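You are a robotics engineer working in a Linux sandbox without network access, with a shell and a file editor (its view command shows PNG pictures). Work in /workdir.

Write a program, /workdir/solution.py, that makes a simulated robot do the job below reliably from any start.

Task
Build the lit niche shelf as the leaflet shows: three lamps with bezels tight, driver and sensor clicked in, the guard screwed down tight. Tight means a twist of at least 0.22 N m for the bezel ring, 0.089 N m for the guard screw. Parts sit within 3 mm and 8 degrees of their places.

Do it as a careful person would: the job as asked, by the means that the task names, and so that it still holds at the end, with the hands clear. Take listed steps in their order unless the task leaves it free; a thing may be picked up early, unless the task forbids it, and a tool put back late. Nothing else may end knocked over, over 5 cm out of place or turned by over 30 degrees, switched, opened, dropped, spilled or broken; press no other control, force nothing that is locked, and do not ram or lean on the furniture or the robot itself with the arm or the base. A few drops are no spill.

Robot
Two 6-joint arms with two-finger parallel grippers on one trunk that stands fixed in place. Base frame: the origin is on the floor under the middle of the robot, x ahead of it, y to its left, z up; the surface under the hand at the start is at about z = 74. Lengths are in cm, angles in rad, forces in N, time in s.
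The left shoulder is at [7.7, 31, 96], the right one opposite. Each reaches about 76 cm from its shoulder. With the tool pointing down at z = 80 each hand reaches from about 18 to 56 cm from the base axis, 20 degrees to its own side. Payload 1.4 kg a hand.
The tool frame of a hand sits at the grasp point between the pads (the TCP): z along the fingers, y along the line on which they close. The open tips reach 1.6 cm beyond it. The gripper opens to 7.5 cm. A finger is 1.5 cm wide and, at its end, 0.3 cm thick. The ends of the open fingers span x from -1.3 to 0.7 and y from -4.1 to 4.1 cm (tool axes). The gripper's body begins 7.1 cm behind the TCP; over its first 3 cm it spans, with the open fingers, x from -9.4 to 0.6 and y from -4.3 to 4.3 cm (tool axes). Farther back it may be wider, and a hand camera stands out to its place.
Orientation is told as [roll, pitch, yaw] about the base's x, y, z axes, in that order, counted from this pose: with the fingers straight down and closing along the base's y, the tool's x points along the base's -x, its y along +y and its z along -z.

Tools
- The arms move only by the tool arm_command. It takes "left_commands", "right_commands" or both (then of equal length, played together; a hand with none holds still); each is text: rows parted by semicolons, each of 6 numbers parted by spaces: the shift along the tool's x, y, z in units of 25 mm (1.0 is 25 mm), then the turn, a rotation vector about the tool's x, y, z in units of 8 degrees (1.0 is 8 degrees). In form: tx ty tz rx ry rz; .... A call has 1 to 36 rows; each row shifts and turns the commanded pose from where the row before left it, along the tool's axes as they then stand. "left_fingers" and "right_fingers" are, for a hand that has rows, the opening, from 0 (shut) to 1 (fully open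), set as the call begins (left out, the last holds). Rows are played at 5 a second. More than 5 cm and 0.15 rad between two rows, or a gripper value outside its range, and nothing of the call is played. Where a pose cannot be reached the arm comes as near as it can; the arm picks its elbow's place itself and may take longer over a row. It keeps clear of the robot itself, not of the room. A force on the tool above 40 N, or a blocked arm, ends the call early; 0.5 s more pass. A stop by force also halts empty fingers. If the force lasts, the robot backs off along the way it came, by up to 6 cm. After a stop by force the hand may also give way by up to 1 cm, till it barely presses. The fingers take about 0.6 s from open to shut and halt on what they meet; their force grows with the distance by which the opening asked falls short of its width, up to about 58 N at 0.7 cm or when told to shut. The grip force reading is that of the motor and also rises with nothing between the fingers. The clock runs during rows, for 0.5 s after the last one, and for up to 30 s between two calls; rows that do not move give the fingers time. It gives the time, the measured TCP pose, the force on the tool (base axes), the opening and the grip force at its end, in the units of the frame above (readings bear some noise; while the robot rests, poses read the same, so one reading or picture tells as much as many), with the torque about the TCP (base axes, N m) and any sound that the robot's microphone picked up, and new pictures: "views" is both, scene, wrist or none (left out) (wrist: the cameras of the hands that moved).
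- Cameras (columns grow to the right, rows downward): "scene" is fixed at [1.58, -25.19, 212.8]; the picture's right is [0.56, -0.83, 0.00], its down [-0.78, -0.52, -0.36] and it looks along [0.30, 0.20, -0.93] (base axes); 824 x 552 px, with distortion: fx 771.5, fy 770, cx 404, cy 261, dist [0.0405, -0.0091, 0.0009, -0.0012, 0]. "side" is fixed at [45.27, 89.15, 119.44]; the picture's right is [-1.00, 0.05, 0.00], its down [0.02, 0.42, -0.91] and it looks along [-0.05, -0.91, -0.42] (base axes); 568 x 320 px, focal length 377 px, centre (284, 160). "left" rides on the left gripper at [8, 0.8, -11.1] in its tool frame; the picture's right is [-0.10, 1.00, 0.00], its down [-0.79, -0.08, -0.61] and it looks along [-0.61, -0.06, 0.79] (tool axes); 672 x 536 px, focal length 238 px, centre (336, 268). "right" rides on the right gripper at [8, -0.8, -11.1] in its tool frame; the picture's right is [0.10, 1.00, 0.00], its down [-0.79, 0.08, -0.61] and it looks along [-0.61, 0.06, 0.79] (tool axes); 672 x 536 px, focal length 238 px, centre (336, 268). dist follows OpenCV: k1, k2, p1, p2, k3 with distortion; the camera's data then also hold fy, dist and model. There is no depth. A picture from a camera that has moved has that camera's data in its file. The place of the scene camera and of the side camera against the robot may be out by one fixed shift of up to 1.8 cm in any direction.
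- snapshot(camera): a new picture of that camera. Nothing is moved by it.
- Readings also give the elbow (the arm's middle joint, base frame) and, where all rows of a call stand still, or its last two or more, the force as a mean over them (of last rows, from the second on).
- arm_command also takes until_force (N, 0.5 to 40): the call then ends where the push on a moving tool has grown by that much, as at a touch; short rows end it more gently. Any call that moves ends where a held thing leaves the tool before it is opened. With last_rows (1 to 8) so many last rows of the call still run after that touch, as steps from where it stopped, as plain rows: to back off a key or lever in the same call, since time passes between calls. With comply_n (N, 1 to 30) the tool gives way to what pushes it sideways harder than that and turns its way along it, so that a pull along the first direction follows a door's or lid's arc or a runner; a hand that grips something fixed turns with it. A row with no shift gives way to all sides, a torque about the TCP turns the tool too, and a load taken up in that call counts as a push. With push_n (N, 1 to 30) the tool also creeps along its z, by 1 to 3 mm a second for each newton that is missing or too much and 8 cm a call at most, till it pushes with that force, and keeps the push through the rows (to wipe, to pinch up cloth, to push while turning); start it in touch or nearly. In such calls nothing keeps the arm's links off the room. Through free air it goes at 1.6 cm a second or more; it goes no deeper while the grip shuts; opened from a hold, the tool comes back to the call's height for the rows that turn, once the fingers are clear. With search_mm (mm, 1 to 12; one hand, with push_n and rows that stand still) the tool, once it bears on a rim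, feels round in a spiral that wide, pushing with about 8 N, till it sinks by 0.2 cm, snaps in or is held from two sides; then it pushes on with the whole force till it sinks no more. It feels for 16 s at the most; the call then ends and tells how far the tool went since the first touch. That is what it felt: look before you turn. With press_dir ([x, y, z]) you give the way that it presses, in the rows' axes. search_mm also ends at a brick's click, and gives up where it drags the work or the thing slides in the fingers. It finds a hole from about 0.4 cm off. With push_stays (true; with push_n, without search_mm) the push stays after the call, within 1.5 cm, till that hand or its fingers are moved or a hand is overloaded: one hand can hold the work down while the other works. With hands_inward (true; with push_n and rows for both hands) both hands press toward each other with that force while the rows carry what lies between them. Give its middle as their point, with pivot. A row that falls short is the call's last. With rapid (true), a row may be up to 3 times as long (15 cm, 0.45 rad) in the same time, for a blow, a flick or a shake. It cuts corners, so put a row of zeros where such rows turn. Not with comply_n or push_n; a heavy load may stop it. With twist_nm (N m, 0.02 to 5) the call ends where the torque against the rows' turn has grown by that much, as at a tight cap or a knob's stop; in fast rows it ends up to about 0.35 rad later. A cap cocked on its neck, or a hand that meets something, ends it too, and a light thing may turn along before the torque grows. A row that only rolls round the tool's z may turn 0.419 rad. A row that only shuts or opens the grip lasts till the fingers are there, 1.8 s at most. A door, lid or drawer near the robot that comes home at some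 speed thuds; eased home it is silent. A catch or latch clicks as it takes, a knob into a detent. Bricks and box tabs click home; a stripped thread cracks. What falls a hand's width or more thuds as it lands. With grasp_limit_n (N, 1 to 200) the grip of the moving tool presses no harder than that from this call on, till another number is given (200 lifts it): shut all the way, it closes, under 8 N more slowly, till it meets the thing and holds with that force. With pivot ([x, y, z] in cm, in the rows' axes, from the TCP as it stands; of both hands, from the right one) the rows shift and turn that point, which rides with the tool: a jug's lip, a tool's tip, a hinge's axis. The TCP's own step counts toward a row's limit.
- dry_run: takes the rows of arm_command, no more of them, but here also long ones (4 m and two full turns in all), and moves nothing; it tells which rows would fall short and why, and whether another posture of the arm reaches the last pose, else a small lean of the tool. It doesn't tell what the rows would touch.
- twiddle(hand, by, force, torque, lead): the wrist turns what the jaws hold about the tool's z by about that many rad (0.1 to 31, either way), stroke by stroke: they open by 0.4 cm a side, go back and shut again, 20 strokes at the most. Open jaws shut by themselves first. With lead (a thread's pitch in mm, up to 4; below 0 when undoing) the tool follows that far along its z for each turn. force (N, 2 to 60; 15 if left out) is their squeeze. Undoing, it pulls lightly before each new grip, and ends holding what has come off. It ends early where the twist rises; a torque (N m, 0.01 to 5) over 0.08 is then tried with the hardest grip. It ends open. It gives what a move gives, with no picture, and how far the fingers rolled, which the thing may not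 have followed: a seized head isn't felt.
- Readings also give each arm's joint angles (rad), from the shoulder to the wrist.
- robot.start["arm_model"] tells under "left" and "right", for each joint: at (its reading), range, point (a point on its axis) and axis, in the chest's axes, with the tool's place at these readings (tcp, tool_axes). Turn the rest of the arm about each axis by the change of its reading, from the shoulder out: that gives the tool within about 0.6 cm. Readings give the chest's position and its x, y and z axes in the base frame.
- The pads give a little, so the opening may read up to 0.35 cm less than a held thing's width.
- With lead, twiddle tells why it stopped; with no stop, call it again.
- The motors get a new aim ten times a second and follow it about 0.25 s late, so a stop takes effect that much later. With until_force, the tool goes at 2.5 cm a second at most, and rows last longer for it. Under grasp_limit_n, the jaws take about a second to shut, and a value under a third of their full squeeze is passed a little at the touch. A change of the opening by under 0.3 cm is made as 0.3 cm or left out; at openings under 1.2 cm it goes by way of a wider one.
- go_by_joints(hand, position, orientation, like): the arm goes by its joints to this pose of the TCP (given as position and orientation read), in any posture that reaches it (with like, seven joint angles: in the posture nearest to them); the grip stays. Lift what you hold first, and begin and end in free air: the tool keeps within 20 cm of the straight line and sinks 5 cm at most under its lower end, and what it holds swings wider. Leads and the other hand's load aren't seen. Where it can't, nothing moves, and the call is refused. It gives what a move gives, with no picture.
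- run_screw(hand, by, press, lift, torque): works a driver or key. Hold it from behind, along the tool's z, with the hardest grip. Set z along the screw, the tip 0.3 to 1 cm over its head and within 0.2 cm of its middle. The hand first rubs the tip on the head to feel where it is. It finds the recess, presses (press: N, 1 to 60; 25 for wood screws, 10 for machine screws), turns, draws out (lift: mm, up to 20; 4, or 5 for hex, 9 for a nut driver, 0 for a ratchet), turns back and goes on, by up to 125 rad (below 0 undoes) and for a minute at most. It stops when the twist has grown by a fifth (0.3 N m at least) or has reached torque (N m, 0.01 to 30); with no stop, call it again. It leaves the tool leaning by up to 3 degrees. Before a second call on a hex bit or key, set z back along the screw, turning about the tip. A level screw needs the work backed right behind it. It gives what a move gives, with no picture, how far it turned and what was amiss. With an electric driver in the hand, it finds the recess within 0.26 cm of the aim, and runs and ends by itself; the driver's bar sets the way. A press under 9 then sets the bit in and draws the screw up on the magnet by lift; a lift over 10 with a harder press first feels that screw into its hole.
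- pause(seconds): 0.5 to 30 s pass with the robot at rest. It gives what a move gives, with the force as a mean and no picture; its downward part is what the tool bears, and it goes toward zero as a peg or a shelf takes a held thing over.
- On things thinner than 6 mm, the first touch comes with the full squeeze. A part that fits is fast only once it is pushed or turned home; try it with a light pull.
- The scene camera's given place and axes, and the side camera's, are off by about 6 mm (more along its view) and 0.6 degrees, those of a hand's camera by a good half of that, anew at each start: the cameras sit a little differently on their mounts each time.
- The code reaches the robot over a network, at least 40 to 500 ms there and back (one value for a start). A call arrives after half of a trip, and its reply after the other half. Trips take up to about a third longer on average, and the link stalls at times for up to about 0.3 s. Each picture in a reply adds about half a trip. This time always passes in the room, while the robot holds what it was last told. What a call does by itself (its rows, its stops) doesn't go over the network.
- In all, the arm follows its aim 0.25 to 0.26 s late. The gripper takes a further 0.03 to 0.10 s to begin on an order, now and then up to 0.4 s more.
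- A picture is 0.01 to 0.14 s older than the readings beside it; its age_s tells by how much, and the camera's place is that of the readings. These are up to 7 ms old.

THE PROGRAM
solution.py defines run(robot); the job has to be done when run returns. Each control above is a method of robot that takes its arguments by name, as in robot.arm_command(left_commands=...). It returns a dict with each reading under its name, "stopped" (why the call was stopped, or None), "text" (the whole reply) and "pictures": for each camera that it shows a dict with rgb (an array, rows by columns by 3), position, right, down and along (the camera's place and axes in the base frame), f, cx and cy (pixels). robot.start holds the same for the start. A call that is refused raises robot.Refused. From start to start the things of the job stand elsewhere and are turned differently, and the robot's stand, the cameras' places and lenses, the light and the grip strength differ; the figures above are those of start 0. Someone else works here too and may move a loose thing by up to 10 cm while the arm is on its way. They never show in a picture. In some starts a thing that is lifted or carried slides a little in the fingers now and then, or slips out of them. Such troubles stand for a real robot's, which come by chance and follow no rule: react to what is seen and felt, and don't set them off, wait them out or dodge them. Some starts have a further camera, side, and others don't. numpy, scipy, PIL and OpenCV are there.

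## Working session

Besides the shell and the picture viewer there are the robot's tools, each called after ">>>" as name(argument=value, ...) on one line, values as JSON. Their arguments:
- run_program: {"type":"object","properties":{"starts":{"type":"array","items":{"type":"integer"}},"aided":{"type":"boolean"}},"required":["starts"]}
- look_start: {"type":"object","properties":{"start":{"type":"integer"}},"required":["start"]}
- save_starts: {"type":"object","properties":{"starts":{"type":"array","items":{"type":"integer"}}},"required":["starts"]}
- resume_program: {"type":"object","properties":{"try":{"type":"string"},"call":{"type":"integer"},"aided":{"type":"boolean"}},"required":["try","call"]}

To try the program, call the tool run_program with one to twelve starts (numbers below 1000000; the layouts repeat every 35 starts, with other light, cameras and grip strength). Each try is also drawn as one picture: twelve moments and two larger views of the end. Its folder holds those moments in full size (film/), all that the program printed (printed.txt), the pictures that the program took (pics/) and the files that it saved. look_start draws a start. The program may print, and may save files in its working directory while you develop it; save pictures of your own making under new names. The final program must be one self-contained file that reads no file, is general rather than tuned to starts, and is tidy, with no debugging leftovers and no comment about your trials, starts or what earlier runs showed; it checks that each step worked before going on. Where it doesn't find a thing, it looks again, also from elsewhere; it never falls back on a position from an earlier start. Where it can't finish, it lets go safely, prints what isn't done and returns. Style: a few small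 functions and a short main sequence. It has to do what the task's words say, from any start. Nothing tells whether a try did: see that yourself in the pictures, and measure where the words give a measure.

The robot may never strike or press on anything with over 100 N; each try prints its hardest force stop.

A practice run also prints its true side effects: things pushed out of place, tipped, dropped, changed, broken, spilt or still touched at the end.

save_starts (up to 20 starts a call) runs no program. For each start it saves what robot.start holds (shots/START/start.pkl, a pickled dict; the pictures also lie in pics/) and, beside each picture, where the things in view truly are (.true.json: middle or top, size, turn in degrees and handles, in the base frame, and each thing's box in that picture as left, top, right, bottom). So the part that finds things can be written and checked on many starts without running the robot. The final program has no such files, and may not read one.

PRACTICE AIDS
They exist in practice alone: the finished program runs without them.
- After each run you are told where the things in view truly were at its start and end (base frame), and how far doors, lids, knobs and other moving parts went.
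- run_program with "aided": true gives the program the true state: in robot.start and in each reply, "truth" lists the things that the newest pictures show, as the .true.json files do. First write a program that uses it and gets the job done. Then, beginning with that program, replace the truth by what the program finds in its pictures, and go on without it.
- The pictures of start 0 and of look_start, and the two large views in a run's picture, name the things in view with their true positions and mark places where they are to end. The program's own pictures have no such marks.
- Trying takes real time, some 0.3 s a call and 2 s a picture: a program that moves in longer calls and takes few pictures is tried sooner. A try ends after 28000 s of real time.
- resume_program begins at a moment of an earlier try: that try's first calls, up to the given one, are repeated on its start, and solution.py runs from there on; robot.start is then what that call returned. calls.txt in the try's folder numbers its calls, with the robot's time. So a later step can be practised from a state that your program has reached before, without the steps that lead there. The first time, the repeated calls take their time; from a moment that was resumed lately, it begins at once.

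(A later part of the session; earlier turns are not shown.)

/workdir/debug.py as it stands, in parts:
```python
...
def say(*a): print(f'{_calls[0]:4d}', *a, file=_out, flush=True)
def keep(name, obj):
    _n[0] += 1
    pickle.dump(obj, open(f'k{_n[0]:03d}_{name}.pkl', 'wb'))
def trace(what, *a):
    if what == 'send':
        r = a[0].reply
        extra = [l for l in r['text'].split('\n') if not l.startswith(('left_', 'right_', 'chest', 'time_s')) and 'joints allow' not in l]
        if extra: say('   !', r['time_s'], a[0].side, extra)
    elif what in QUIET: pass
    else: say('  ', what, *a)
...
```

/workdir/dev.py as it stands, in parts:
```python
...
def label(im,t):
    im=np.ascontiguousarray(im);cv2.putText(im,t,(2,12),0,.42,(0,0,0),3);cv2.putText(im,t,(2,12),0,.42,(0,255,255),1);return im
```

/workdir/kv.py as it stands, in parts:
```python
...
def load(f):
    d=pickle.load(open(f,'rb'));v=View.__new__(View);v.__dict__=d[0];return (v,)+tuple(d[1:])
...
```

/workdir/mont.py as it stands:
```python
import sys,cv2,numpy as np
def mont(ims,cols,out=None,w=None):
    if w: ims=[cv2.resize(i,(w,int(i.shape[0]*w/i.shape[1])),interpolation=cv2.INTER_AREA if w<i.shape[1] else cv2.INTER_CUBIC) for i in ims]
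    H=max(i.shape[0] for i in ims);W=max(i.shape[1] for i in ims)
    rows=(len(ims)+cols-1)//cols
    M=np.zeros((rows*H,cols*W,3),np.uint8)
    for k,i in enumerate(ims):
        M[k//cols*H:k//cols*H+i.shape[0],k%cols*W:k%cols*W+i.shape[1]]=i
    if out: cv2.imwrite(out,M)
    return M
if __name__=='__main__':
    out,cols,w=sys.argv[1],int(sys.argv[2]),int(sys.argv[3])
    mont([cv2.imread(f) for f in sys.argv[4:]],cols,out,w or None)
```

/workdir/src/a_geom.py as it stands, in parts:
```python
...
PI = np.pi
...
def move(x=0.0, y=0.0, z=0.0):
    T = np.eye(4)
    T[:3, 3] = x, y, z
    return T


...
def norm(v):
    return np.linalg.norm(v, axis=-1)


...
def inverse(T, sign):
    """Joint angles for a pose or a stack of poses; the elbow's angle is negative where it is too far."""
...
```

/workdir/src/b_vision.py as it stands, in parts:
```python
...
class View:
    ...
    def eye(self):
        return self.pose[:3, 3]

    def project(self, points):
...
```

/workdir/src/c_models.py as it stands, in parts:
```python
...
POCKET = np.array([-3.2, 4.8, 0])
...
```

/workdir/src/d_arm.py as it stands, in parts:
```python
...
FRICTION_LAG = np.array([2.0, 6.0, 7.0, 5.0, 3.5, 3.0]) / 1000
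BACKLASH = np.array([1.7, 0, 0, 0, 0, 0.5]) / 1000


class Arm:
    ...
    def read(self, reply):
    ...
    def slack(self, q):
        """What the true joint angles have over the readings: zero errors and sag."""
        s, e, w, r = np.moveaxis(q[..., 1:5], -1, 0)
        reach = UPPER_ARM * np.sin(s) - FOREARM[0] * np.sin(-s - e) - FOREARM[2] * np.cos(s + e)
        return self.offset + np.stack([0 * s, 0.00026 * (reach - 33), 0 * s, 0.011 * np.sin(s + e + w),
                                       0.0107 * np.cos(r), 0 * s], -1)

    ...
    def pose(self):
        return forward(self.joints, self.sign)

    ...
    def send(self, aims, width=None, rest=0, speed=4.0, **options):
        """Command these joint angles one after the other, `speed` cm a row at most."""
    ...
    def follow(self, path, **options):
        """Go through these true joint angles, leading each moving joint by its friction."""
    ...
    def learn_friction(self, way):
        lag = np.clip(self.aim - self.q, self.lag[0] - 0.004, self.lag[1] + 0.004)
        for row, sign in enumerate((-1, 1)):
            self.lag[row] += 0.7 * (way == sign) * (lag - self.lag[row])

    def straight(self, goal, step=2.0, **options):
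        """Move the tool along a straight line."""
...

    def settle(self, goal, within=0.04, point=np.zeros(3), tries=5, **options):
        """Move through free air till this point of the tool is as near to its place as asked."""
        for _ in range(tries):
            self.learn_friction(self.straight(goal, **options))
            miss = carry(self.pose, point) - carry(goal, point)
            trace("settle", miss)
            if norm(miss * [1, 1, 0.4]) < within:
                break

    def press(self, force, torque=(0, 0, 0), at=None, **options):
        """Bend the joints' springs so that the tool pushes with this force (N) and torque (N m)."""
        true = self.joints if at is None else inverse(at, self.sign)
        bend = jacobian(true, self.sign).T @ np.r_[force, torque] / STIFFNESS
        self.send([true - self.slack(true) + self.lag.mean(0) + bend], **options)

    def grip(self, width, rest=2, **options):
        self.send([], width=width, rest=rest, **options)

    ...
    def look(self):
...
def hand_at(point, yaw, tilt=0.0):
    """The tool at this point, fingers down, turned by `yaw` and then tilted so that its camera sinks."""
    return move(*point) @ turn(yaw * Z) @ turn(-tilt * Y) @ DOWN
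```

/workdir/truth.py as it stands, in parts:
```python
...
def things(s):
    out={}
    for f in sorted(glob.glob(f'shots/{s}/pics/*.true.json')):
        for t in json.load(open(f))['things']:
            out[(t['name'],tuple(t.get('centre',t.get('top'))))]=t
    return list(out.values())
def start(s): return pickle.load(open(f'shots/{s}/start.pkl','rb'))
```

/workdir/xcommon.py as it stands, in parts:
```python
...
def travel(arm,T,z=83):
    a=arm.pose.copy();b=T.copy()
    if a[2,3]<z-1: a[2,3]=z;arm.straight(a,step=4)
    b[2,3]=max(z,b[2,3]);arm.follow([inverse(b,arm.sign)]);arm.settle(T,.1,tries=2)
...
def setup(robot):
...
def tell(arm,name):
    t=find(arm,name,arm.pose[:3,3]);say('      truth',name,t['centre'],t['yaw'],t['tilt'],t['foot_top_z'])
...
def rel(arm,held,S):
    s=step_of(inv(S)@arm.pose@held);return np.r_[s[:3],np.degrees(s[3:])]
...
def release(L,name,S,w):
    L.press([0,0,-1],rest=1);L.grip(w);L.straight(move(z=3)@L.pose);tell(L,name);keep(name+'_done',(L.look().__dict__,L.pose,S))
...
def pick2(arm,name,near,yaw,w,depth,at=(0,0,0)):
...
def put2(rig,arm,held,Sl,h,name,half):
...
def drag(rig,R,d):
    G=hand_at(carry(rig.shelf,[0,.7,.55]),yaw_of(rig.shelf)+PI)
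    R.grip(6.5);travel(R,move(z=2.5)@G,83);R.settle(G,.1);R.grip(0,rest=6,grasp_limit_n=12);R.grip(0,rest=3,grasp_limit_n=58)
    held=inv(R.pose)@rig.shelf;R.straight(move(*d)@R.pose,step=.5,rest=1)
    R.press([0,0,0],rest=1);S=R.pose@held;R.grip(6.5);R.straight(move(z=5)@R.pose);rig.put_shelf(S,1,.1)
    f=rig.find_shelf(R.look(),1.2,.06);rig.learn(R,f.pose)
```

```bash
cd /workdir && cat xcommon.py debug.py build.py b.sh o.sh kv.py dev.py truth.py t7.py t8.py
```

```text
def truth(rep,name): return [t for t in rep['truth'] if t['name']==name]
def travel(arm,T,z=83):
    a=arm.pose.copy();b=T.copy()
    if a[2,3]<z-1: a[2,3]=z;arm.straight(a,step=4)
    b[2,3]=max(z,b[2,3]);arm.follow([inverse(b,arm.sign)]);arm.settle(T,.1,tries=2)
def park(arm): travel(arm,hand_at([22,50*arm.sign,92],0.8*arm.sign))
def setup(robot):
    rig=Rig(robot);sh=truth(robot.start,'niche shelf')[0]
    rig.put_shelf(move(*sh['centre'][:2],SHELF_TOP)@turn(np.radians(sh['yaw'])*Z),.05,.005)
    for arm in rig.arms:
        say(arm.calibrate_camera(robot.start['pictures'][arm.side]));arm.jump(hand_at([22,50*arm.sign,92],0.8*arm.sign))
    for arm in rig.arms:
        c=rig.shelf[:3,3]
        for k,(dx,dy,yaw,tilt) in enumerate([(2,4,-.4,0),(2,0,-1.4,0),(3,4,.4,0),(4,0,-.6,.3)]):
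            travel(arm,hand_at(c+[dx,dy*arm.sign,9],yaw*arm.sign,tilt))
            v=arm.look();f=rig.find_shelf(v,*((3,.12) if k==0 else (1.2,.03)));say(arm.side,f.count,f.share);rig.learn(arm,f.pose)
        park(arm)
    say(np.degrees(rig.state[:12]),rig.state[12:])
    return rig
def find(arm,name,near):
    r=arm.robot.snapshot(camera=arm.side);ts=truth(r,name)
    if not ts or min(norm(np.array(t['centre'][:2])-near[:2]) for t in ts)>3: ts=ts+truth(arm.robot.snapshot(camera='scene'),name)
    return min(ts,key=lambda t:norm(np.array(t['centre'][:2])-near[:2])+(20 if t['tilt']>8 and t['centre'][2]<76.5 else 0))
def tell(arm,name):
    t=find(arm,name,arm.pose[:3,3]);say('      truth',name,t['centre'],t['yaw'],t['tilt'],t['foot_top_z'])
def pick1(arm,name,near,yaw,w,depth,off=0,force=58):
    arm.grip(w);near=np.array(near)
    for _ in range(4):
        travel(arm,hand_at([*near[:2],81],yaw));t=find(arm,name,near)
        if norm(near[:2]-t['centre'][:2])<1: break
        near=np.array(t['centre']);say('moved',near)
    P=move(*t['centre'][:2],t['foot_top_z'][1])@turn(np.radians(t['yaw'])*Z)@move(y=-off)
    G=hand_at(P[:3,3]+(1.55-depth)*Z,yaw)
    arm.settle(move(z=2)@G,.08);keep(name+'_above',(arm.look().__dict__,arm.pose,P));arm.settle(G,.06);arm.grip(0,rest=6,grasp_limit_n=12);arm.grip(0,rest=3,grasp_limit_n=force)
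    held=inv(arm.pose)@P;held[1,3]=0
    say(name,'width',arm.width,'held',held[:3,3]);arm.straight(move(z=4)@arm.pose);keep(name+'_held',(arm.look().__dict__,arm.pose,arm.pose@held))
    return held
def rel(arm,held,S):
    s=step_of(inv(S)@arm.pose@held);return np.r_[s[:3],np.degrees(s[3:])]
def hover(rig,L,held,Sl,h,name):
    S=rig.shelf@Sl
    travel(L,move(z=h+1.5)@S@inv(held))
    v=L.look();f=rig.find_shelf(v,1.2,.03);rig.learn(L,f.pose);keep(name+'_hover',(v.__dict__,L.pose,L.pose@held))
    return rig.shelf@Sl
def release(L,name,S,w):
    L.press([0,0,-1],rest=1);L.grip(w);L.straight(move(z=3)@L.pose);tell(L,name);keep(name+'_done',(L.look().__dict__,L.pose,S))
def put(rig,L,held,Sl,h,name,w,ds=[(0,0,0)],forces=(10,)):
    S=hover(rig,L,held,Sl,h,name)
    for k,d in enumerate(ds):
        G=S@move(d[0],d[1])@turn(d[2]*Z)@inv(held)
        if k: L.straight(move(z=h+1)@G)
        L.settle(move(z=h)@G,.05);a=rel(L,held,S)
        L.straight(move(z=-.6)@G,step=.5,rest=1);say(d,a,rel(L,held,S),L.force);tell(L,name)
    for f in forces:
        L.press([0,0,-f],rest=2);say('press',f,rel(L,held,S),L.force);tell(L,name)
    keep(name+'_in',(L.look().__dict__,L.pose,L.pose@held))
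    if w: release(L,name,S,w)
    return S

def stroke(arm,c,y0,y1,grip,w,push=0.4,step=.1):
    arm.grip(w);arm.follow([inverse(hand_at(c,y),arm.sign) for y in np.linspace(yaw_of(arm.pose@DOWN),y0,6)[1:]]);arm.settle(hand_at(c,y0),.08,tries=2)
    arm.grip(0,rest=6,grasp_limit_n=grip);g=arm.reply[arm.side+'_grasp_force']
    arm.follow([inverse(hand_at(c-push*Z,y),arm.sign) for y in np.linspace(y0,y1,int(abs(y1-y0)/step)+2)[1:]],rest=1)
    say('stroke',arm.reply['time_s'],'grip',g,'w',arm.width,'lag',(arm.aim-arm.q)*1000,'tq',arm.reply[arm.side+'_ft_torque'],arm.force,'at',arm.pose[:3,3]-c)

def pick(*a,**k):
    for _ in range(3):
        try: return pick1(*a,**k)
        except Trouble as e: say('retry',e)
MODEL={'lamp housing':housing_edges,'light module':module_edges,'diffuser':diffuser_edges,'bezel ring':bezel_edges,'touch sensor':sensor_edges,'plug-in driver':driver_edges,'driver guard':guard_edges}
def refit(v,m,T,spread,axes=None,r=.8):
    E=m(carry(inv(T),v.eye));ps=shifted(T,span(r,.1),span(r,.1));return Fit([v],m,T,spread,(4,3,2,2),ps[np.argmax(edge_scores(v,E,ps))],axes)
def pick2(arm,name,near,yaw,w,depth,at=(0,0,0)):
  for _ in range(3):
    try:
        arm.grip(w);near=np.array(near)
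        for _ in range(4):
            travel(arm,hand_at([*near[:2],81],yaw));t=find(arm,name,near)
            if norm(near[:2]-t['centre'][:2])<1: break
            near=np.array(t['centre']);say('moved',near)
        P=move(*t['centre'][:2],t['foot_top_z'][1])@turn(np.radians(t['yaw'])*Z)
        G=lambda:hand_at(carry(P,at)+(1.55-depth)*Z,yaw+wrap(2*(yaw_of(P)-yaw))/2)
        arm.settle(move(z=2)@G(),.1);f=refit(arm.look(),MODEL[name],P,[.5]*3+[.05]*3);say('seen',f.share,step_of(inv(P)@f.pose));P=f.pose
        arm.settle(G(),.06);arm.grip(0,rest=6,grasp_limit_n=12);arm.grip(0,rest=3,grasp_limit_n=58)
        held=inv(arm.pose)@P;held[1,3]=0;arm.straight(move(z=4)@arm.pose)
        return see_held(arm,arm.look(),name,held)
    except Trouble as e: say('retry',e)
def see_held(arm,v,name,held):
    f=refit(v,MODEL[name],arm.pose@held,[.3,.03,.3,.01,.1,.05],arm.pose,.4);h=inv(arm.pose)@f.pose;say('held',f.share,step_of(inv(held)@h),h[:3,3]);return h
def put2(rig,arm,held,Sl,h,name,half):
    S=rig.shelf@Sl;travel(arm,move(z=h+1)@S@inv(held));arm.settle(move(z=h)@S@inv(held),.1)
    for k in range(2):
        v=arm.look();held=see_held(arm,v,name,held);keep(name+'_hover',(v.__dict__,arm.pose,arm.pose@held))
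        v.hide(carry(arm.pose@held,[[a*half[0],b*half[1],c*half[2]] for a in(-1,1) for b in(-1,1) for c in(0,-1)]))
        f=rig.find_shelf(v,1.2,.03);S=f.pose@Sl;say('shelf',f.count,f.share,step_of(inv(rig.shelf)@f.pose),'rel',rel(arm,held,S));rig.learn(arm,f.pose)
        S=arm.pose@inv(v.pose@inv(arm.mount))@S
        arm.settle(move(z=h)@S@inv(held),.04)
    a=rel(arm,held,S);arm.straight(move(z=-.6)@S@inv(held),step=.5,rest=1);say(a,rel(arm,held,S),arm.force);tell(arm,name)
    return held,S
def drag(rig,R,d):
    G=hand_at(carry(rig.shelf,[0,.7,.55]),yaw_of(rig.shelf)+PI)
    R.grip(6.5);travel(R,move(z=2.5)@G,83);R.settle(G,.1);R.grip(0,rest=6,grasp_limit_n=12);R.grip(0,rest=3,grasp_limit_n=58)
    held=inv(R.pose)@rig.shelf;R.straight(move(*d)@R.pose,step=.5,rest=1)
    R.press([0,0,0],rest=1);S=R.pose@held;R.grip(6.5);R.straight(move(z=5)@R.pose);rig.put_shelf(S,1,.1)
    f=rig.find_shelf(R.look(),1.2,.06);rig.learn(R,f.pose)


# ---- development only
import os, pickle, time, traceback
np.set_printoptions(precision=2, suppress=True, linewidth=200)
_out = open('out.txt', 'w'); _n = [0]; _calls = [0]; QUIET = set(); REPLAY = None
def say(*a): print(f'{_calls[0]:4d}', *a, file=_out, flush=True)
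def keep(name, obj):
    _n[0] += 1
    pickle.dump(obj, open(f'k{_n[0]:03d}_{name}.pkl', 'wb'))
def trace(what, *a):
    if what == 'send':
        r = a[0].reply
        extra = [l for l in r['text'].split('\n') if not l.startswith(('left_', 'right_', 'chest', 'time_s')) and 'joints allow' not in l]
        if extra: say('   !', r['time_s'], a[0].side, extra)
    elif what in QUIET: pass
    else: say('  ', what, *a)
class Tape:
    def __init__(self, robot):
        self.robot, self.file, self.old = robot, open('tape.pkl', 'wb'), []
        self.Refused = getattr(robot, 'Refused', Exception)
        if REPLAY:
            f = open(REPLAY[0] + '/tape.pkl', 'rb')
            try:
                while len(self.old) <= REPLAY[1]: self.old.append(pickle.load(f))
            except EOFError: pass
        self.start = self.serve('start', {})
    def serve(self, name, args):
        if self.old:
            was, old_args, reply = self.old.pop(0)
            assert was == name, (was, name, _calls[0])
            pickle.dump((was, old_args, reply), self.file); self.file.flush()
            for cam, p in reply.get('pictures', {}).items():
                p['rgb'] = cv2.imdecode(p['rgb'], 1)
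            return reply
        reply = self.robot.start if name == 'start' else getattr(self.robot, name)(**args)
        light = dict(reply, pictures={c: dict(p, rgb=cv2.imencode('.png', p['rgb'], [cv2.IMWRITE_PNG_COMPRESSION, 1])[1]) for c, p in reply.get('pictures', {}).items()})
        pickle.dump((name, args, light), self.file); self.file.flush()
        return reply
    def __getattr__(self, name):
        def call(**args):
            reply = self.serve(name, args); _calls[0] += 1
            return reply
        return call
# build.py MAIN [run_folder call]: development build, optionally replaying a tape up to a call
import glob,sys
src=''.join(open(f).read() for f in sorted(glob.glob('/workdir/src/[a-x]_*.py')))
tail="""

_run = run
def run(robot):
    try: _run(Tape(robot))
    except Exception:
        say(traceback.format_exc()); print('EXC')
"""
if len(sys.argv)>2: tail+=f"REPLAY = ({glob.glob('/workdir/runs/'+sys.argv[2]+'*')[0]!r}, {int(sys.argv[3])})\n"
open('/workdir/solution.py','w').write(src+open('/workdir/debug.py').read()+'\n\n'+open(sys.argv[1]).read()+tail)
compile(open('/workdir/solution.py').read(),'s','exec')
#!/bin/bash
# build an experiment: b.sh x1.py [run call]
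cd /workdir && cat xcommon.py "$1" > /tmp/m.py && python3 build.py /tmp/m.py $2 $3
#!/bin/bash
# o.sh [from call] [run prefix]: print newest out.txt
d=$(ls -d /workdir/runs/${2:-}* | tail -1); echo $d; awk -v n=${1:-45} '($1+0>=n)||!($1~/^[0-9]+$/)' $d/out.txt | cut -c1-260
# view kept pictures: kv.py run pattern out [w]
from dev import *
import os
def load(f):
    d=pickle.load(open(f,'rb'));v=View.__new__(View);v.__dict__=d[0];return (v,)+tuple(d[1:])
if __name__=='__main__':
    fs=[f for p in sys.argv[2].split(',') for f in sorted(glob.glob(f'runs/{sys.argv[1]}*/k*{p}*.pkl'))]
    ims=[]
    x0,y0,x1,y1=map(int,sys.argv[5].split(',')) if len(sys.argv)>5 else (136,20,536,370)
    for f in fs:
        v=load(f)[0];ims.append(label(cv2.resize(v.rgb[y0:y1,x0:x1,::-1],None,fx=int(sys.argv[4])/(x1-x0),fy=int(sys.argv[4])/(x1-x0),interpolation=cv2.INTER_CUBIC),os.path.basename(f)[1:-4]))
    mont(ims,int(sys.argv[3]),'v/a.png')
# offline helpers: exec the sources
import glob,pickle,sys,json
for _f in sorted(glob.glob('/workdir/src/[a-x]_*.py')): exec(compile(open(_f).read(),_f,'exec'))
from mont import mont
from truth import things,start
np.set_printoptions(precision=3,suppress=True,linewidth=190)
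def overlay(view,E,T,agrees=None,s=3,pad=12,size=None):
    u=view.project(carry(T,E[:,:3]));H,W=view.rgb.shape[:2]
    x0,y0=np.clip(u.min(0)-pad,0,[W-20,H-20]).astype(int);x1,y1=np.clip(u.max(0)+pad,[x0+20,y0+20],[W,H]).astype(int)
    if size: s=size/max(x1-x0,y1-y0)
    im=cv2.resize(view.rgb[y0:y1,x0:x1,::-1],None,fx=s,fy=s,interpolation=cv2.INTER_CUBIC)
    for i,v in enumerate(u):
        c=(0,255,0) if agrees is None or agrees[i] else (0,0,255)
        if abs(v).max()<3000: cv2.circle(im,tuple(np.round(((v-[x0,y0]+.5)*s-.5)*16).astype(int)),14,c,-1,cv2.LINE_AA,4)
    return im
def label(im,t):
    im=np.ascontiguousarray(im);cv2.putText(im,t,(2,12),0,.42,(0,0,0),3);cv2.putText(im,t,(2,12),0,.42,(0,255,255),1);return im
import json,glob,pickle
def things(s):
    out={}
    for f in sorted(glob.glob(f'shots/{s}/pics/*.true.json')):
        for t in json.load(open(f))['things']:
            out[(t['name'],tuple(t.get('centre',t.get('top'))))]=t
    return list(out.values())
def start(s): return pickle.load(open(f'shots/{s}/start.pkl','rb'))
from dev import *
def top(view,z=75.5,s=4.0,box=(12,82,-58,64)):
    xs=np.arange(box[1],box[0],-1/s);ys=np.arange(box[3],box[2],-1/s)
    P=np.stack([xs[:,None]+0*ys,ys+0*xs[:,None],z+0*(xs[:,None]+ys)],-1)
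    return sample(view.rgb,view.project(P))
if __name__=='__main__':
    ims=[label(top(View(start(s)['pictures']['scene']),s=float(sys.argv[1]))[...,::-1],str(s)) for s in map(int,sys.argv[3:])]
    mont(ims,int(sys.argv[2]),'v/a.png')
from kv import *
def rect(v,T,w,h,s):
    xs=np.arange(-w*s,w*s+1)/s;ys=np.arange(h*s,-h*s-1,-1)/s
    P=carry(T,np.stack([xs+0*ys[:,None],ys[:,None]+0*xs,0*(xs+ys[:,None])],-1))
    im=cv2.remap(v.rgb,v.project(P).astype(np.float32),None,cv2.INTER_CUBIC)[...,::-1].copy()
    for x in range(-int(w),int(w)+1):
        for y in range(-int(h),int(h)+1): cv2.circle(im,(int(round((x+w)*s)),int(round((h-y)*s))),1,(0,255,0) if x or y else (0,0,255),-1)
    return im
if __name__=='__main__':
    A=lambda p:load(sorted(glob.glob(p))[-1])
    v,_,P=A('runs/016*/k*housing_above*');a=rect(v,P,4.5,4.5,45)
    b=rect(v,P@move(z=-1.25),4.5,4.5,45)
    v,_,P=A('runs/016*/k*module_above*');c=rect(v,P,2.5,4.5,45)
    v,_,P=A('runs/016*/k*bezel ring_above*');d=rect(v,P,3.2,4.5,45)
    v,_,P=A('runs/019*/k*driver_above*');e=rect(v,P,6,2.5,45)
    v,_,P=A('runs/017*/k*sensor_above*');f=rect(v,P,2,2.5,45)
    v,_=A('runs/011*/k*guard_above*');P=move(41.2,-25.5,76.2)@turn(np.radians(-89)*Z);g=rect(v,P,9,2.5,45);h=rect(v,P@move(z=-1.15)@move(7),2,2.5,45)
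    mont([np.hstack([a,b,c,d]),np.hstack([e,f]),np.hstack([g,h])],1,'v/a.png')
    im=cv2.imread('v/a.png');cv2.imwrite('v/a.png',np.vstack([im[:406],im[406:632],im[812:1038]]))
```

```bash
cd /workdir && cat x3.py x5.py x6.py; ls runs shots | head -80; ls shots/16 shots/16/pics
```

```text
def run(robot):
    rig=setup(robot);QUIET.update(['settle','learn']);L,R=rig.arms;st=robot.start
    C=move(*LAMPS[1])
    held=pick(L,'lamp housing',[26.7,29.7],0,6.5,.75,.65);put(rig,L,held,C@move(z=1.2),1.75,'lamp housing',6)
    held=pick(L,'light module',[37.1,29.7],0,6,.75);put(rig,L,held,C@move(z=2.2),1.7,'light module',5.5,[(0,0,0)],(5,))
    held=pick(L,'diffuser',[45.1,38.7],0,6.5,.8);put(rig,L,held,C@move(z=2.4),1.4,'diffuser',6,[(0,0,0)],(5,))
    park(L)
    held=pick(R,'bezel ring',[26,-17],0,7.5,1.4);held=held@turn(PI/4*Z*0)
    S=put(rig,R,held,C@move(z=2.6),2.6,'bezel ring',0,[(0,0,0)],(5,))
    keep('rig',(None,rig.state,rig.doubt,L.mount,R.mount,held))
    c=R.pose[:3,3].copy();c[:2]=S[:2,3];c[2]+=.1
    for k in range(16):
        stroke(R,c,1.9,1.9-1.57,10,6.6);t=find(R,'bezel ring',c);say('    ',t['centre'],t['yaw'],t['tilt'],t['foot_top_z'],find(R,'niche shelf',c)['yaw'])
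        c[2]=t['foot_top_z'][1]+.15
def run(robot):
    rig=setup(robot);QUIET.update(['settle','learn']);L,R=rig.arms;st=robot.start
    drag(rig,R,[-7,-1,0]);n='plug-in driver'
    held=pick2(R,n,[34,-20.8],PI/2,5.5,.8,(2.5,0,0))
    held,S=put2(rig,R,held,move(*POCKET)@move(z=1),3.3,n,(5.6,1.9,3.2))
    for f in (5,10,15,20,25,30): R.press([0,0,-f],rest=2);say('press',f,rel(R,held,S),R.force);tell(R,n)
    release(R,n,S,5.5);n='driver guard'
    held=pick2(R,n,[41.2,-25.5],PI/2,5.8,1.0)
    held,S=put2(rig,R,held,move(*POCKET)@move(z=1.3),1.8,n,(8.2,2.2,1.3));release(R,n,S,5.8)
    for k,(p,y) in enumerate([([48,-38,77.5],0),([46,-33,77.5],1.2),([46,-41,78],-1.2)]):
        travel(R,hand_at(p,y));keep('screws',(R.look().__dict__,R.pose))
def run(robot):
    rig=Rig(robot);QUIET.update(['settle','learn']);rng=np.random.default_rng(0);log=[]
    for arm in rig.arms: arm.jump(hand_at([22,50*arm.sign,92],0.8*arm.sign))
    for arm in rig.arms:
      for p,yaw in (([32,4,86],-.3),([50,30,84],.2),([28,20,84],-1.5)):
        T=hand_at(np.array(p)*[1,arm.sign,1],yaw*arm.sign);travel(arm,T)
        for mode in ('lead','dither2','dither1','runup'):
            bias=arm.lag.mean(0).copy()
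            for k in range(8):
                G=move(*rng.uniform(-.25,.25,3))@T;g=inverse(G,arm.sign);q0=arm.q;base=g-arm.slack(g)
                if mode=='lead': arm.learn_friction(arm.straight(G))
                elif mode=='runup':
                    arm.send([base+arm.lag[0]-.008,base+arm.lag[0]-.008,base+arm.lag[1]-.004,base+arm.lag[1]]);arm.learn_friction(np.ones(6))
                else:
                    h=(arm.lag[1]-arm.lag[0])/2;amps=[2.2,-1.9,1.6,-1.35,1.15,-1,.85,0] if mode=='dither2' else [3.5,-3.2,2.9,-2.6,2.3,-2,1.7,-1.4,1.1,-.8,0]
                    arm.send([base+bias+a*h for a in amps for _ in range(2 if mode=='dither2' else 1)]);bias+=.5*(base-arm.q)
                log.append((arm.side,tuple(p),mode,k,base,arm.aim,q0,arm.q,forward(arm.q,arm.sign)[:3,3]-forward(base,arm.sign)[:3,3]))
      park(arm)
    keep('log',log)
runs:
004_start1
005_start0
006_start1
006_start14
006_start16
007_start16
008_start16
009_start16
010_start16
011_start16
012_start16
013_start16
014_start16
015_start16
016_start16
017_start16
018_start16
019_start16
020_start16
021_start16
022_start16

shots:
0
1
10
11
12
13
14
15
16
17
18
19
2
20
21
22
23
24
25
26
27
28
29
3
30
31
32
33
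34
35
36
4
5
6
7
8
9
shots/16:
pics
start.pkl

shots/16/pics:
000_left.json
000_left.png
000_left.true.json
000_right.json
000_right.png
000_right.true.json
000_scene.json
000_scene.png
000_scene.true.json
000_side.json
000_side.png
000_side.true.json
```

View /workdir/start0/pics/000_scene.png

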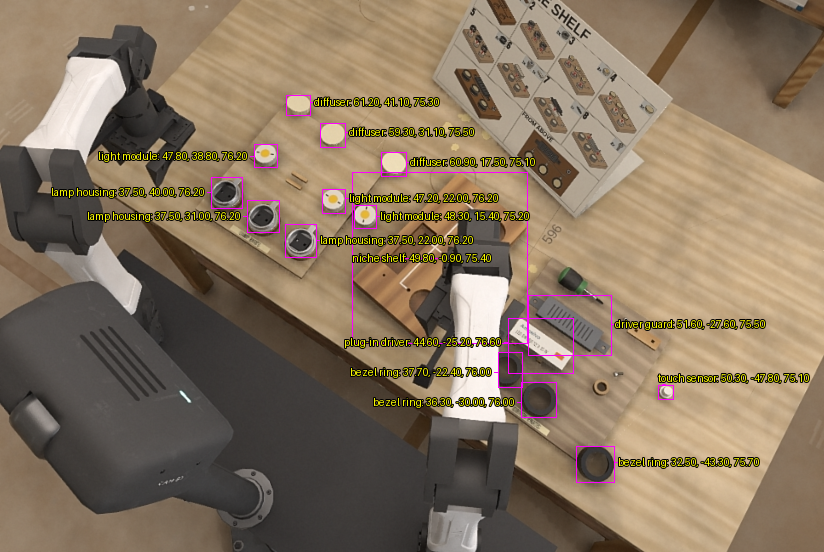

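```bash
cd /workdir && python3 kv.py 021 screws 3 440 && ls runs/021* runs/011* runs/006_start16 | head -120; python3 - <<'E'
from truth import *
for t in things(16): print({k:v for k,v in t.items() if k not in('box',)})
E
```

```text
runs/006_start16:
calls.txt
film
film.png
log.pkl
pics
printed.txt
solution.py

runs/011_start16:
calls.txt
film
film.png
k001_housing_above.pkl
k002_housing_held.pkl
k003_housing_side.pkl
k004_housing_under.pkl
k005_module_above.pkl
k006_module_held.pkl
k007_module_side.pkl
k008_module_under.pkl
k009_diffuser_above.pkl
k010_diffuser_held.pkl
k011_diffuser_side.pkl
k012_diffuser_under.pkl
k013_bezel_above.pkl
k014_bezel_held.pkl
k015_bezel_side.pkl
k016_bezel_under.pkl
k017_sensor_above.pkl
k018_sensor_held.pkl
k019_sensor_side.pkl
k020_sensor_under.pkl
k021_driver_above.pkl
k022_driver_held.pkl
k023_driver_side.pkl
k024_driver_under.pkl
k025_guard_above.pkl
k026_guard_held.pkl
k027_guard_side.pkl
k028_guard_under.pkl
out.txt
pics
printed.txt
solution.py

runs/021_start16:
calls.txt
film
film.png
k001_plug-in driver_hover.pkl
k002_plug-in driver_hover.pkl
k003_plug-in driver_done.pkl
k004_driver guard_hover.pkl
k005_driver guard_hover.pkl
k006_driver guard_done.pkl
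k007_screws.pkl
k008_screws.pkl
k009_screws.pkl
out.txt
pics
printed.txt
solution.py
tape.pkl
{'name': 'niche shelf', 'centre': [33.7, 4.5, 75.4], 'size': [30.0, 17.0, 2.8], 'yaw': -88.0, 'tilt': 0, 'foot_top_z': [74.0, 76.8]}
{'name': 'lamp housing', 'centre': [27.3, 47.6, 76.2], 'size': [5.8, 7.1, 2.6], 'yaw': -90.0, 'tilt': 0, 'foot_top_z': [74.9, 77.5]}
{'name': 'light module', 'centre': [38.0, 45.5, 76.1], 'size': [4.2, 4.2, 2.4], 'yaw': 177.0, 'tilt': 18, 'foot_top_z': [74.3, 77.9]}
{'name': 'diffuser', 'centre': [52.2, 43.3, 75.1], 'size': [4.9, 4.9, 1.2], 'yaw': -137.0, 'tilt': 12, 'foot_top_z': [73.8, 76.4]}
{'name': 'lamp housing', 'centre': [27.3, 38.7, 76.2], 'size': [5.8, 7.1, 2.6], 'yaw': -90.0, 'tilt': 0, 'foot_top_z': [74.9, 77.5]}
{'name': 'light module', 'centre': [37.1, 38.7, 76.2], 'size': [4.2, 4.2, 2.4], 'yaw': -90.0, 'tilt': 0, 'foot_top_z': [75.0, 77.4]}
{'name': 'diffuser', 'centre': [45.1, 38.7, 75.5], 'size': [4.9, 4.9, 1.2], 'yaw': -90.0, 'tilt': 0, 'foot_top_z': [74.9, 76.1]}
{'name': 'lamp housing', 'centre': [27.4, 29.7, 76.2], 'size': [5.8, 7.1, 2.6], 'yaw': -90.0, 'tilt': 0, 'foot_top_z': [74.9, 77.5]}
{'name': 'light module', 'centre': [37.1, 29.7, 76.2], 'size': [4.2, 4.2, 2.4], 'yaw': -90.0, 'tilt': 0, 'foot_top_z': [75.0, 77.4]}
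{'name': 'diffuser', 'centre': [49.3, 26.3, 75.2], 'size': [4.9, 4.9, 1.2], 'yaw': -125.0, 'tilt': 16, 'foot_top_z': [73.8, 76.7]}
{'name': 'driver guard', 'centre': [41.2, -25.5, 75.5], 'size': [16.4, 4.3, 1.3], 'yaw': -89.0, 'tilt': 0, 'foot_top_z': [74.9, 76.2]}
{'name': 'bezel ring', 'centre': [26.0, -17.0, 76.0], 'size': [5.7, 5.7, 2.3], 'yaw': -90.0, 'tilt': 0, 'foot_top_z': [74.9, 77.2]}
{'name': 'bezel ring', 'centre': [26.0, -26.0, 76.0], 'size': [5.7, 5.7, 2.3], 'yaw': -90.0, 'tilt': 0, 'foot_top_z': [74.9, 77.2]}
{'name': 'bezel ring', 'centre': [27.9, -34.4, 76.0], 'size': [5.7, 5.7, 2.3], 'yaw': -167.0, 'tilt': 0, 'foot_top_z': [74.9, 77.2]}
{'name': 'plug-in driver', 'centre': [34.0, -20.8, 76.6], 'size': [11.0, 3.6, 3.2], 'yaw': -90.0, 'tilt': 0, 'foot_top_z': [75.0, 78.2]}
{'name': 'touch sensor', 'centre': [41.3, -37.6, 76.0], 'size': [2.2, 2.2, 2.2], 'yaw': -137.0, 'tilt': 0, 'foot_top_z': [74.9, 77.1]}
```

View /workdir/v/a.png

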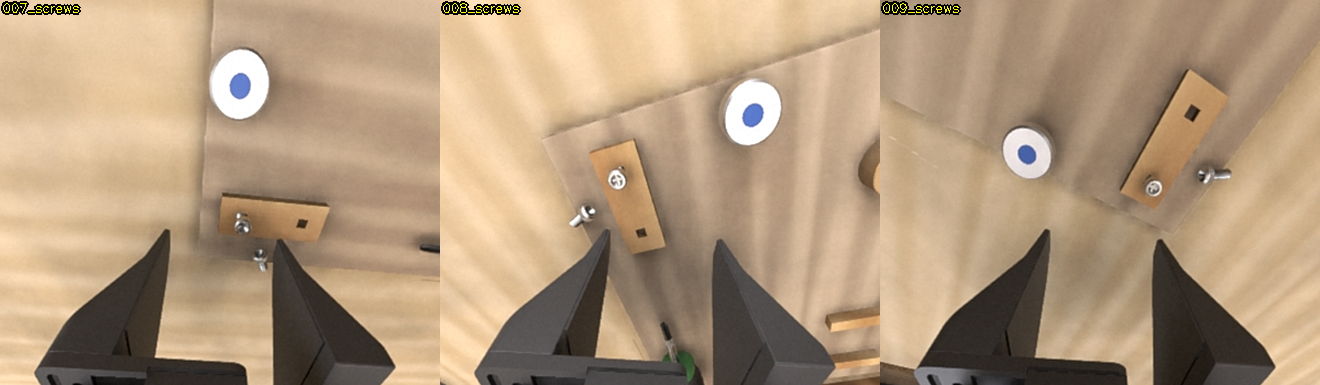

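```bash
cd /workdir && ls v runs/006_start16/pics runs/004_start1/pics runs/005_start0/pics | head -80; python3 - <<'E'
from truth import *
import collections
c=collections.Counter()
for s in range(35):
    for t in things(s): c[t['name']]+=1
print(c)
E
```

```text
runs/004_start1/pics:
000_left.json
000_left.png
000_right.json
000_right.png
000_scene.json
000_scene.png
000_side.json
000_side.png

runs/005_start0/pics:
000_left.json
000_left.png
000_right.json
000_right.png
000_scene.json
000_scene.png
000_side.json
000_side.png
001_right.json
001_right.png
002_right.json
002_right.png
003_right.json
003_right.png
005_right.json
005_right.png
006_right.json
006_right.png
008_right.json
008_right.png
009_right.json
009_right.png
010_right.json
010_right.png
012_right.json
012_right.png
013_right.json
013_right.png
014_right.json
014_right.png
016_right.json
016_right.png
017_right.json
017_right.png
019_left.json
019_left.png
020_left.json
020_left.png
022_left.json
022_left.png
023_left.json
023_left.png
024_left.json
024_left.png
027_scene.json
027_scene.png

runs/006_start16/pics:
000_left.json
000_left.png
000_right.json
000_right.png
000_scene.json
000_scene.png
000_side.json
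000_side.png
003_left.json
003_left.png
004_left.json
004_left.png
006_left.json
006_left.png
007_left.json
007_left.png
008_left.json
008_left.png
011_left.json
011_left.png
012_left.json
Counter({'lamp housing': 105, 'light module': 105, 'diffuser': 105, 'bezel ring': 105, 'niche shelf': 35, 'driver guard': 35, 'plug-in driver': 35, 'touch sensor': 35})
```

```bash
cd /workdir && ls v; cat > t13.py <<'E'
from dev import *
ims=[]
for f in sorted(glob.glob('runs/005_start0/pics/*_[lr]*.png'))[2:]:
    im=cv2.imread(f);ims.append(label(cv2.resize(im,None,fx=.36,fy=.36,interpolation=cv2.INTER_AREA),f.split('/')[-1]))
mont(ims,6,'v/a.png')
E
python3 t13.py
```

```text
a.png
b.png
c.png
m.png
```

View /workdir/v/a.png

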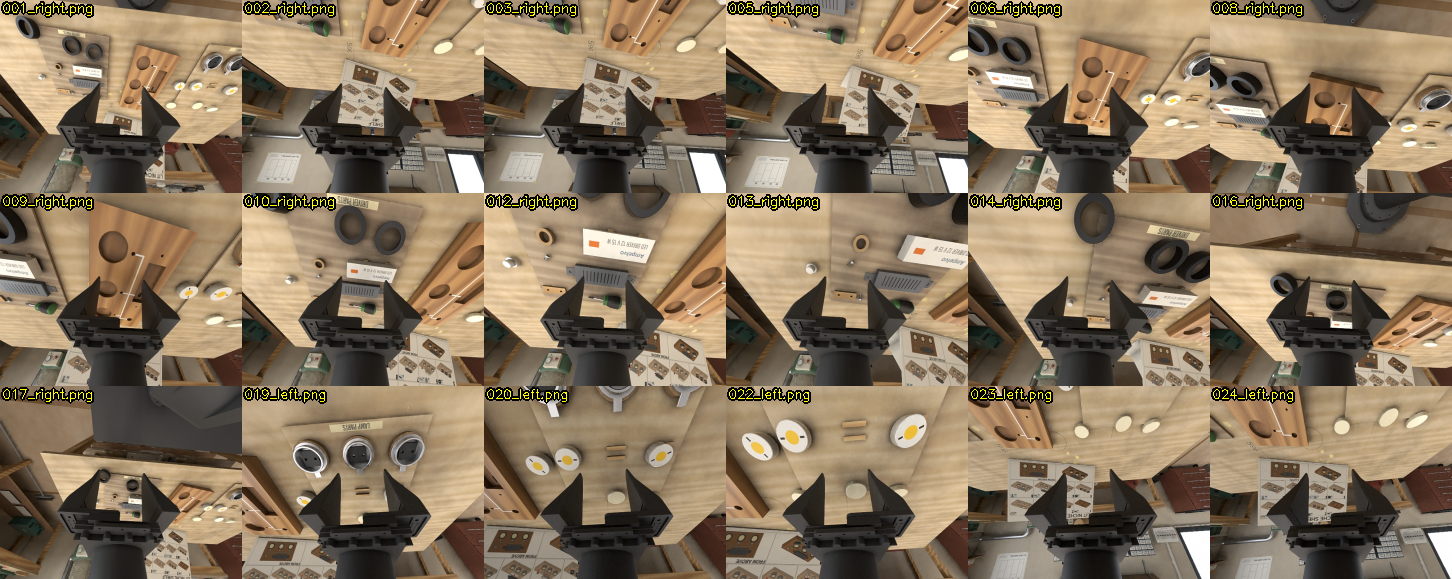

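```bash
cd /workdir && cat > t13.py <<'E'
from dev import *
ims=[]
for s in (0,3):
    im=start(s)['pictures']['scene']['rgb'][0:230,400:700,::-1]
    ims.append(cv2.resize(im,None,fx=2.4,fy=2.4,interpolation=cv2.INTER_CUBIC))
mont(ims,2,'v/a.png')
E
python3 t13.py; grep -n . runs/005_start0/calls.txt | head -40
```

```text
1:1 1.5 s arm_command
2:2 4.1 s arm_command
3:3 5.2 s arm_command
4:4 7.3 s arm_command
5:5 10.4 s arm_command
6:6 12.3 s arm_command
7:7 14.5 s arm_command
8:8 17.6 s arm_command
9:9 19.5 s arm_command
10:10 21.9 s arm_command
11:11 24.0 s arm_command
12:12 26.5 s arm_command
13:13 29.1 s arm_command
14:14 32.2 s arm_command
15:15 34.3 s arm_command
16:16 35.6 s arm_command
17:17 38.6 s arm_command
18:18 40.1 s arm_command
19:19 40.5 s dry_run
20:20 40.8 s snapshot
```

View /workdir/v/a.png

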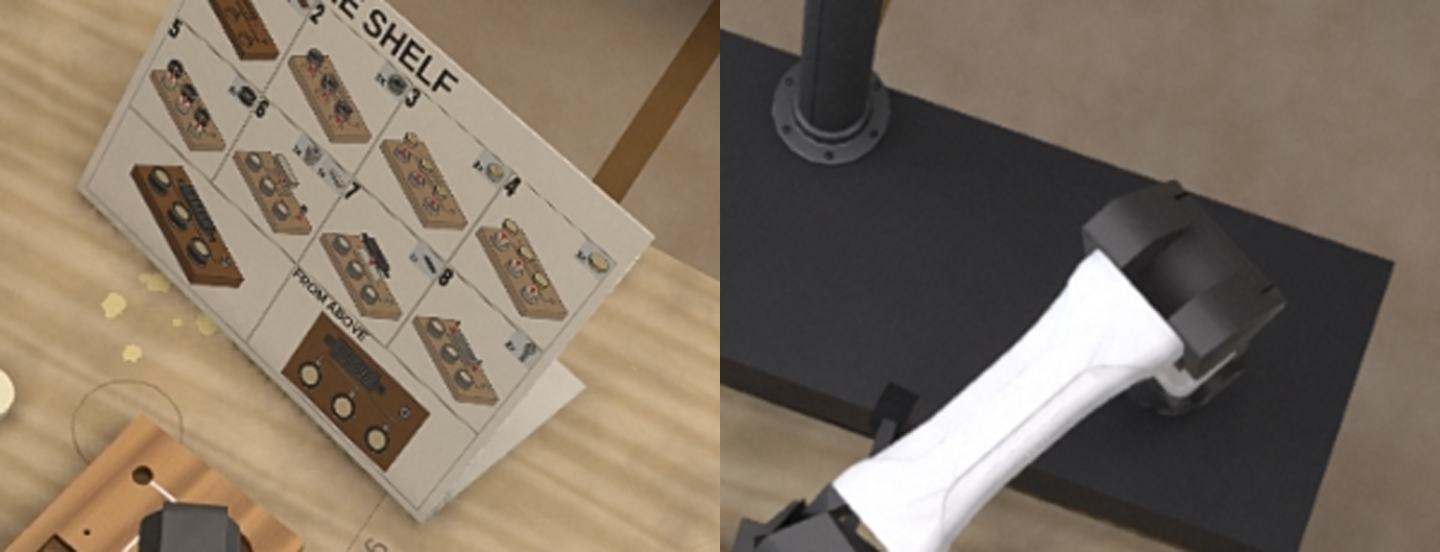

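```bash
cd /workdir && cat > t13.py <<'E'
from kv import *
vs=[load(f)[0] for f in sorted(glob.glob('runs/021*/k*screws*'))]
def tri(px):
    A=np.zeros((3,3));b=np.zeros(3)
    for v,p in zip(vs,px):
        u=np.array([136,20])+np.array(p)/1.1-.05
        d=v.pose[:3,:3]@np.r_[(u-v.centre)/v.focal,1];d/=norm(d);M=np.eye(3)-np.outer(d,d);A+=M;b+=M@v.eye
    return np.linalg.solve(A,b)
a=tri([(242,224),(617-440,179),(1153-880,187)]);b=tri([(261,257),(587-440,213),(1206-880,175)]);c=tri([(264,268),(574-440,224),(1227-880,176)]);h=tri([(302,224),(641-440,233),(1193-880,112)]);s=tri([(240,85),(752-440,115),(1027-880,154)])
print(a,b,c,h,s)
ims=[]
for p in (a,(b+c)/2):
  for v in vs:
    u=v.project(p).round().astype(int);print(norm(v.eye-p),(p-v.eye)@v.pose[:3,2])
    ims.append(cv2.resize(v.rgb[u[1]-20:u[1]+20,u[0]-20:u[0]+20,::-1],None,fx=6,fy=6,interpolation=cv2.INTER_CUBIC))
mont(ims,6,'v/a.png')
E
python3 t13.py; ./o.sh 40 021
```

```text
[ 46.89  -37.153  76.233] [ 49.27  -35.632  75.453] [ 50.316 -35.19   75.237] [ 46.911 -33.751  75.42 ] [ 41.022 -38.19   77.021]
13.930002277923485 13.666278942683887
12.84503250301943 11.93384229491046
13.738985215679072 12.809056438145626
16.470264351848034 16.246501506542568
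15.03493418794264 14.141147022178007
15.475056426141908 13.35887838194058
/workdir/runs/021_start16
  60 seen 0.9166666666666666 [ 0.24  0.16  0.31 -0.    0.   -0.  ]
  69 held 0.8833333333333333 [-0.11  0.01 -0.08  0.    0.   -0.01] [-2.6  -0.01  0.86]
  74 held 0.8833333333333333 [ 0.01  0.01  0.01  0.   -0.   -0.  ] [-2.59 -0.02  0.85]
  74 shelf 171 0.9243243243243243 [ 0.27  0.09 -0.03  0.01  0.   -0.  ] rel [-0.29 -0.09  3.23 -0.38 -0.49  0.29]
  80 held 0.8833333333333333 [ 0.    0.    0.01  0.   -0.   -0.  ] [-2.59 -0.02  0.84]
  80 shelf 168 0.9281767955801105 [ 0.12  0.07 -0.02  0.    0.01 -0.  ] rel [ 0.01 -0.09  3.25  0.21 -0.37  0.13]
  86 [ 0.03 -0.06  3.38 -0.12 -0.18 -0.01] [-0.05 -0.08  0.17 -0.07 -0.36  0.1 ] [-0.1 -1.6  2.8]
  87       truth plug-in driver [33.4, 7.7, 76.4] -88.0 0 [74.8, 78.0]
  88 press 5 [-0.04 -0.13  0.13 -0.18 -0.3   0.08] [-0.8 -2.9  2.5]
  89       truth plug-in driver [33.4, 7.7, 76.4] -88.0 0 [74.8, 77.9]
  90 press 10 [-0.08 -0.22  0.02 -0.52 -0.22  0.12] [-1.3 -3.2  7.6]
  91       truth plug-in driver [33.4, 7.7, 76.3] -88.0 0 [74.8, 77.9]
  92 press 15 [-0.11 -0.25 -0.09 -0.63 -0.16  0.12] [-1.2 -2.2 13.5]
  93       truth plug-in driver [33.4, 7.7, 76.3] -88.0 0 [74.8, 77.9]
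  94    ! 135.3 right ['heard: snap']
  94 press 20 [-0.08 -0.29 -0.27 -0.68 -0.1   0.12] [-0.4 -1.4 17.9]
  95       truth plug-in driver [33.5, 7.7, 76.2] -88.0 0 [74.7, 77.8]
  96 press 25 [-0.11 -0.3  -0.36 -0.8  -0.15  0.11] [ 0.6  0.3 23.6]
  97       truth plug-in driver [33.5, 7.7, 76.2] -88.0 0 [74.7, 77.8]
  98 press 30 [ 0.01 -0.24 -0.51 -0.92 -0.2   0.  ] [-1.5 -3.2 28.4]
  99       truth plug-in driver [33.5, 7.7, 76.2] -88.0 0 [74.7, 77.8]
 103       truth plug-in driver [33.5, 7.7, 76.2] -88.0 0 [74.7, 77.8]
 114 seen 0.7897727272727273 [ 0.29  0.02 -0.05 -0.01 -0.01 -0.01]
 123 held 0.738562091503268 [-0.02  0.   -0.04 -0.    0.    0.  ] [-0.04 -0.    0.4 ]
 130 held 0.8823529411764706 [-0.    0.01 -0.    0.    0.   -0.  ] [-0.04 -0.01  0.4 ]
 130 shelf 119 0.9083969465648855 [ 0.08 -0.05 -0.02  0.    0.   -0.  ] rel [-0.04  0.01  1.71 -0.12 -0.13  0.13]
 136 held 0.8169934640522876 [ 0. -0.  0.  0. -0. -0.] [-0.04 -0.    0.4 ]
 136 shelf 110 0.8527131782945736 [ 0.06  0.    0.    0.01  0.   -0.  ] rel [ 0.04 -0.11  1.6  -0.27 -0.39 -0.01]
 142 [-0.09  0.07  2.04  0.04  0.17  0.04] [-0.19  0.11  0.84  0.15  0.16  0.02] [3.1 4.7 5.5]
 143       truth driver guard [33.5, 7.8, 78.5] -88.0 0 [77.8, 79.1]
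 147       truth driver guard [33.5, 7.8, 78.0] -88.0 4 [76.8, 79.3]
```

View /workdir/v/a.png

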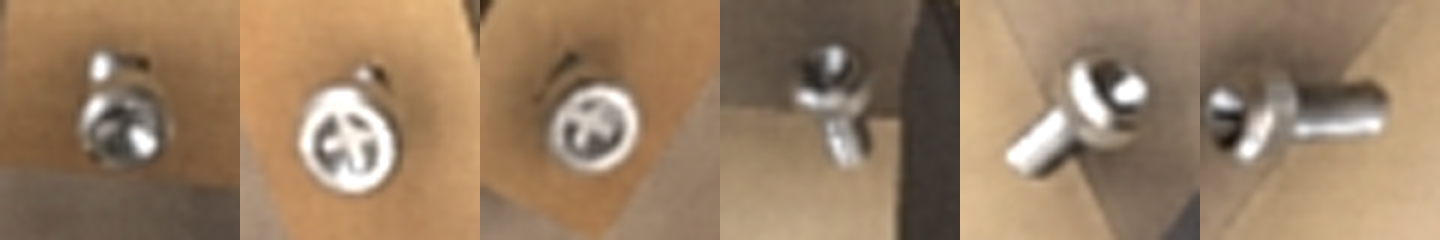

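```bash
cd /workdir && python3 - <<'E'
s=open('src/d_arm.py').read()
a=s.index('    def settle(');b=s.index('    def press(')
s=s[:a]+'''    def settle(self, goal, within=0.06, tries=4):
        """In free air, shake the joints' friction out till the tool is as near to its place as asked."""
        true = inverse(goal, self.sign)
        if norm((self.pose - goal)[:3, 3]) > 0.5:
            self.straight(goal)
        for _ in range(tries):
            wanted = true - self.slack(true)
            side = np.sign(true - self.joints) * BACKLASH
            self.send(wanted + side + self.lag.mean(0) + SHAKE[:, None] * FRICTION_LAG * (BACKLASH < 0.001)
                      + np.sign(side) * FRICTION_LAG * (BACKLASH > 0.001))
            self.lag += 0.5 * np.clip(true - self.joints, -0.006, 0.006)
            miss = (self.pose - goal)[:3, 3]
            trace("settle", miss)
            if norm(miss * [1, 1, 0.4]) < within:
                break

'''+s[b:]
s=s.replace('''BACKLASH = np.array([1.7, 0, 0, 0, 0, 0.5]) / 1000
''','''BACKLASH = np.array([1.7, 0, 0, 0, 0, 0.5]) / 1000
SHAKE = np.repeat([2.2, -1.9, 1.6, -1.35, 1.15, -1, 0.85, 0], 2)
''')
open('src/d_arm.py','w').write(s)
s=open('xcommon.py').read()
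s=s.replace("arm.follow([inverse(b,arm.sign)]);arm.settle(T,.1,tries=2)","arm.follow([inverse(b,arm.sign)]);arm.learn_friction(arm.straight(T))")
open('xcommon.py','w').write(s)
E
cat > x7.py <<'E'
def run(robot):
    rig=setup(robot);QUIET.update(['learn']);L,R=rig.arms;st=robot.start
    drag(rig,R,[-7,-1,0]);n='plug-in driver'
    held=pick2(R,n,[34,-20.8],PI/2,5.5,.8,(2.5,0,0))
    held,S=put2(rig,R,held,move(*POCKET)@move(z=1),3.3,n,(5.6,1.9,3.2))
    for f in (10,20,25): R.press([0,0,-f],rest=2);say('press',f,rel(R,held,S),R.force);tell(R,n)
    release(R,n,S,5.5);n='driver guard'
    held=pick2(R,n,[41.2,-25.5],PI/2,5.8,1.0)
    held,S=put2(rig,R,held,move(*POCKET)@move(z=1.3),1.4,n,(8.2,2.2,1.3));release(R,n,S,5.8)
    R.grip(2.5)
    for k,(p,y) in enumerate([([46.9,-37.2,79.5],0),([46.9,-37.2,79.5],1.2)]):
        travel(R,hand_at(p,y));keep('screws',(R.look().__dict__,R.pose))
E
./b.sh x7.py
```

```text
(no output)
```

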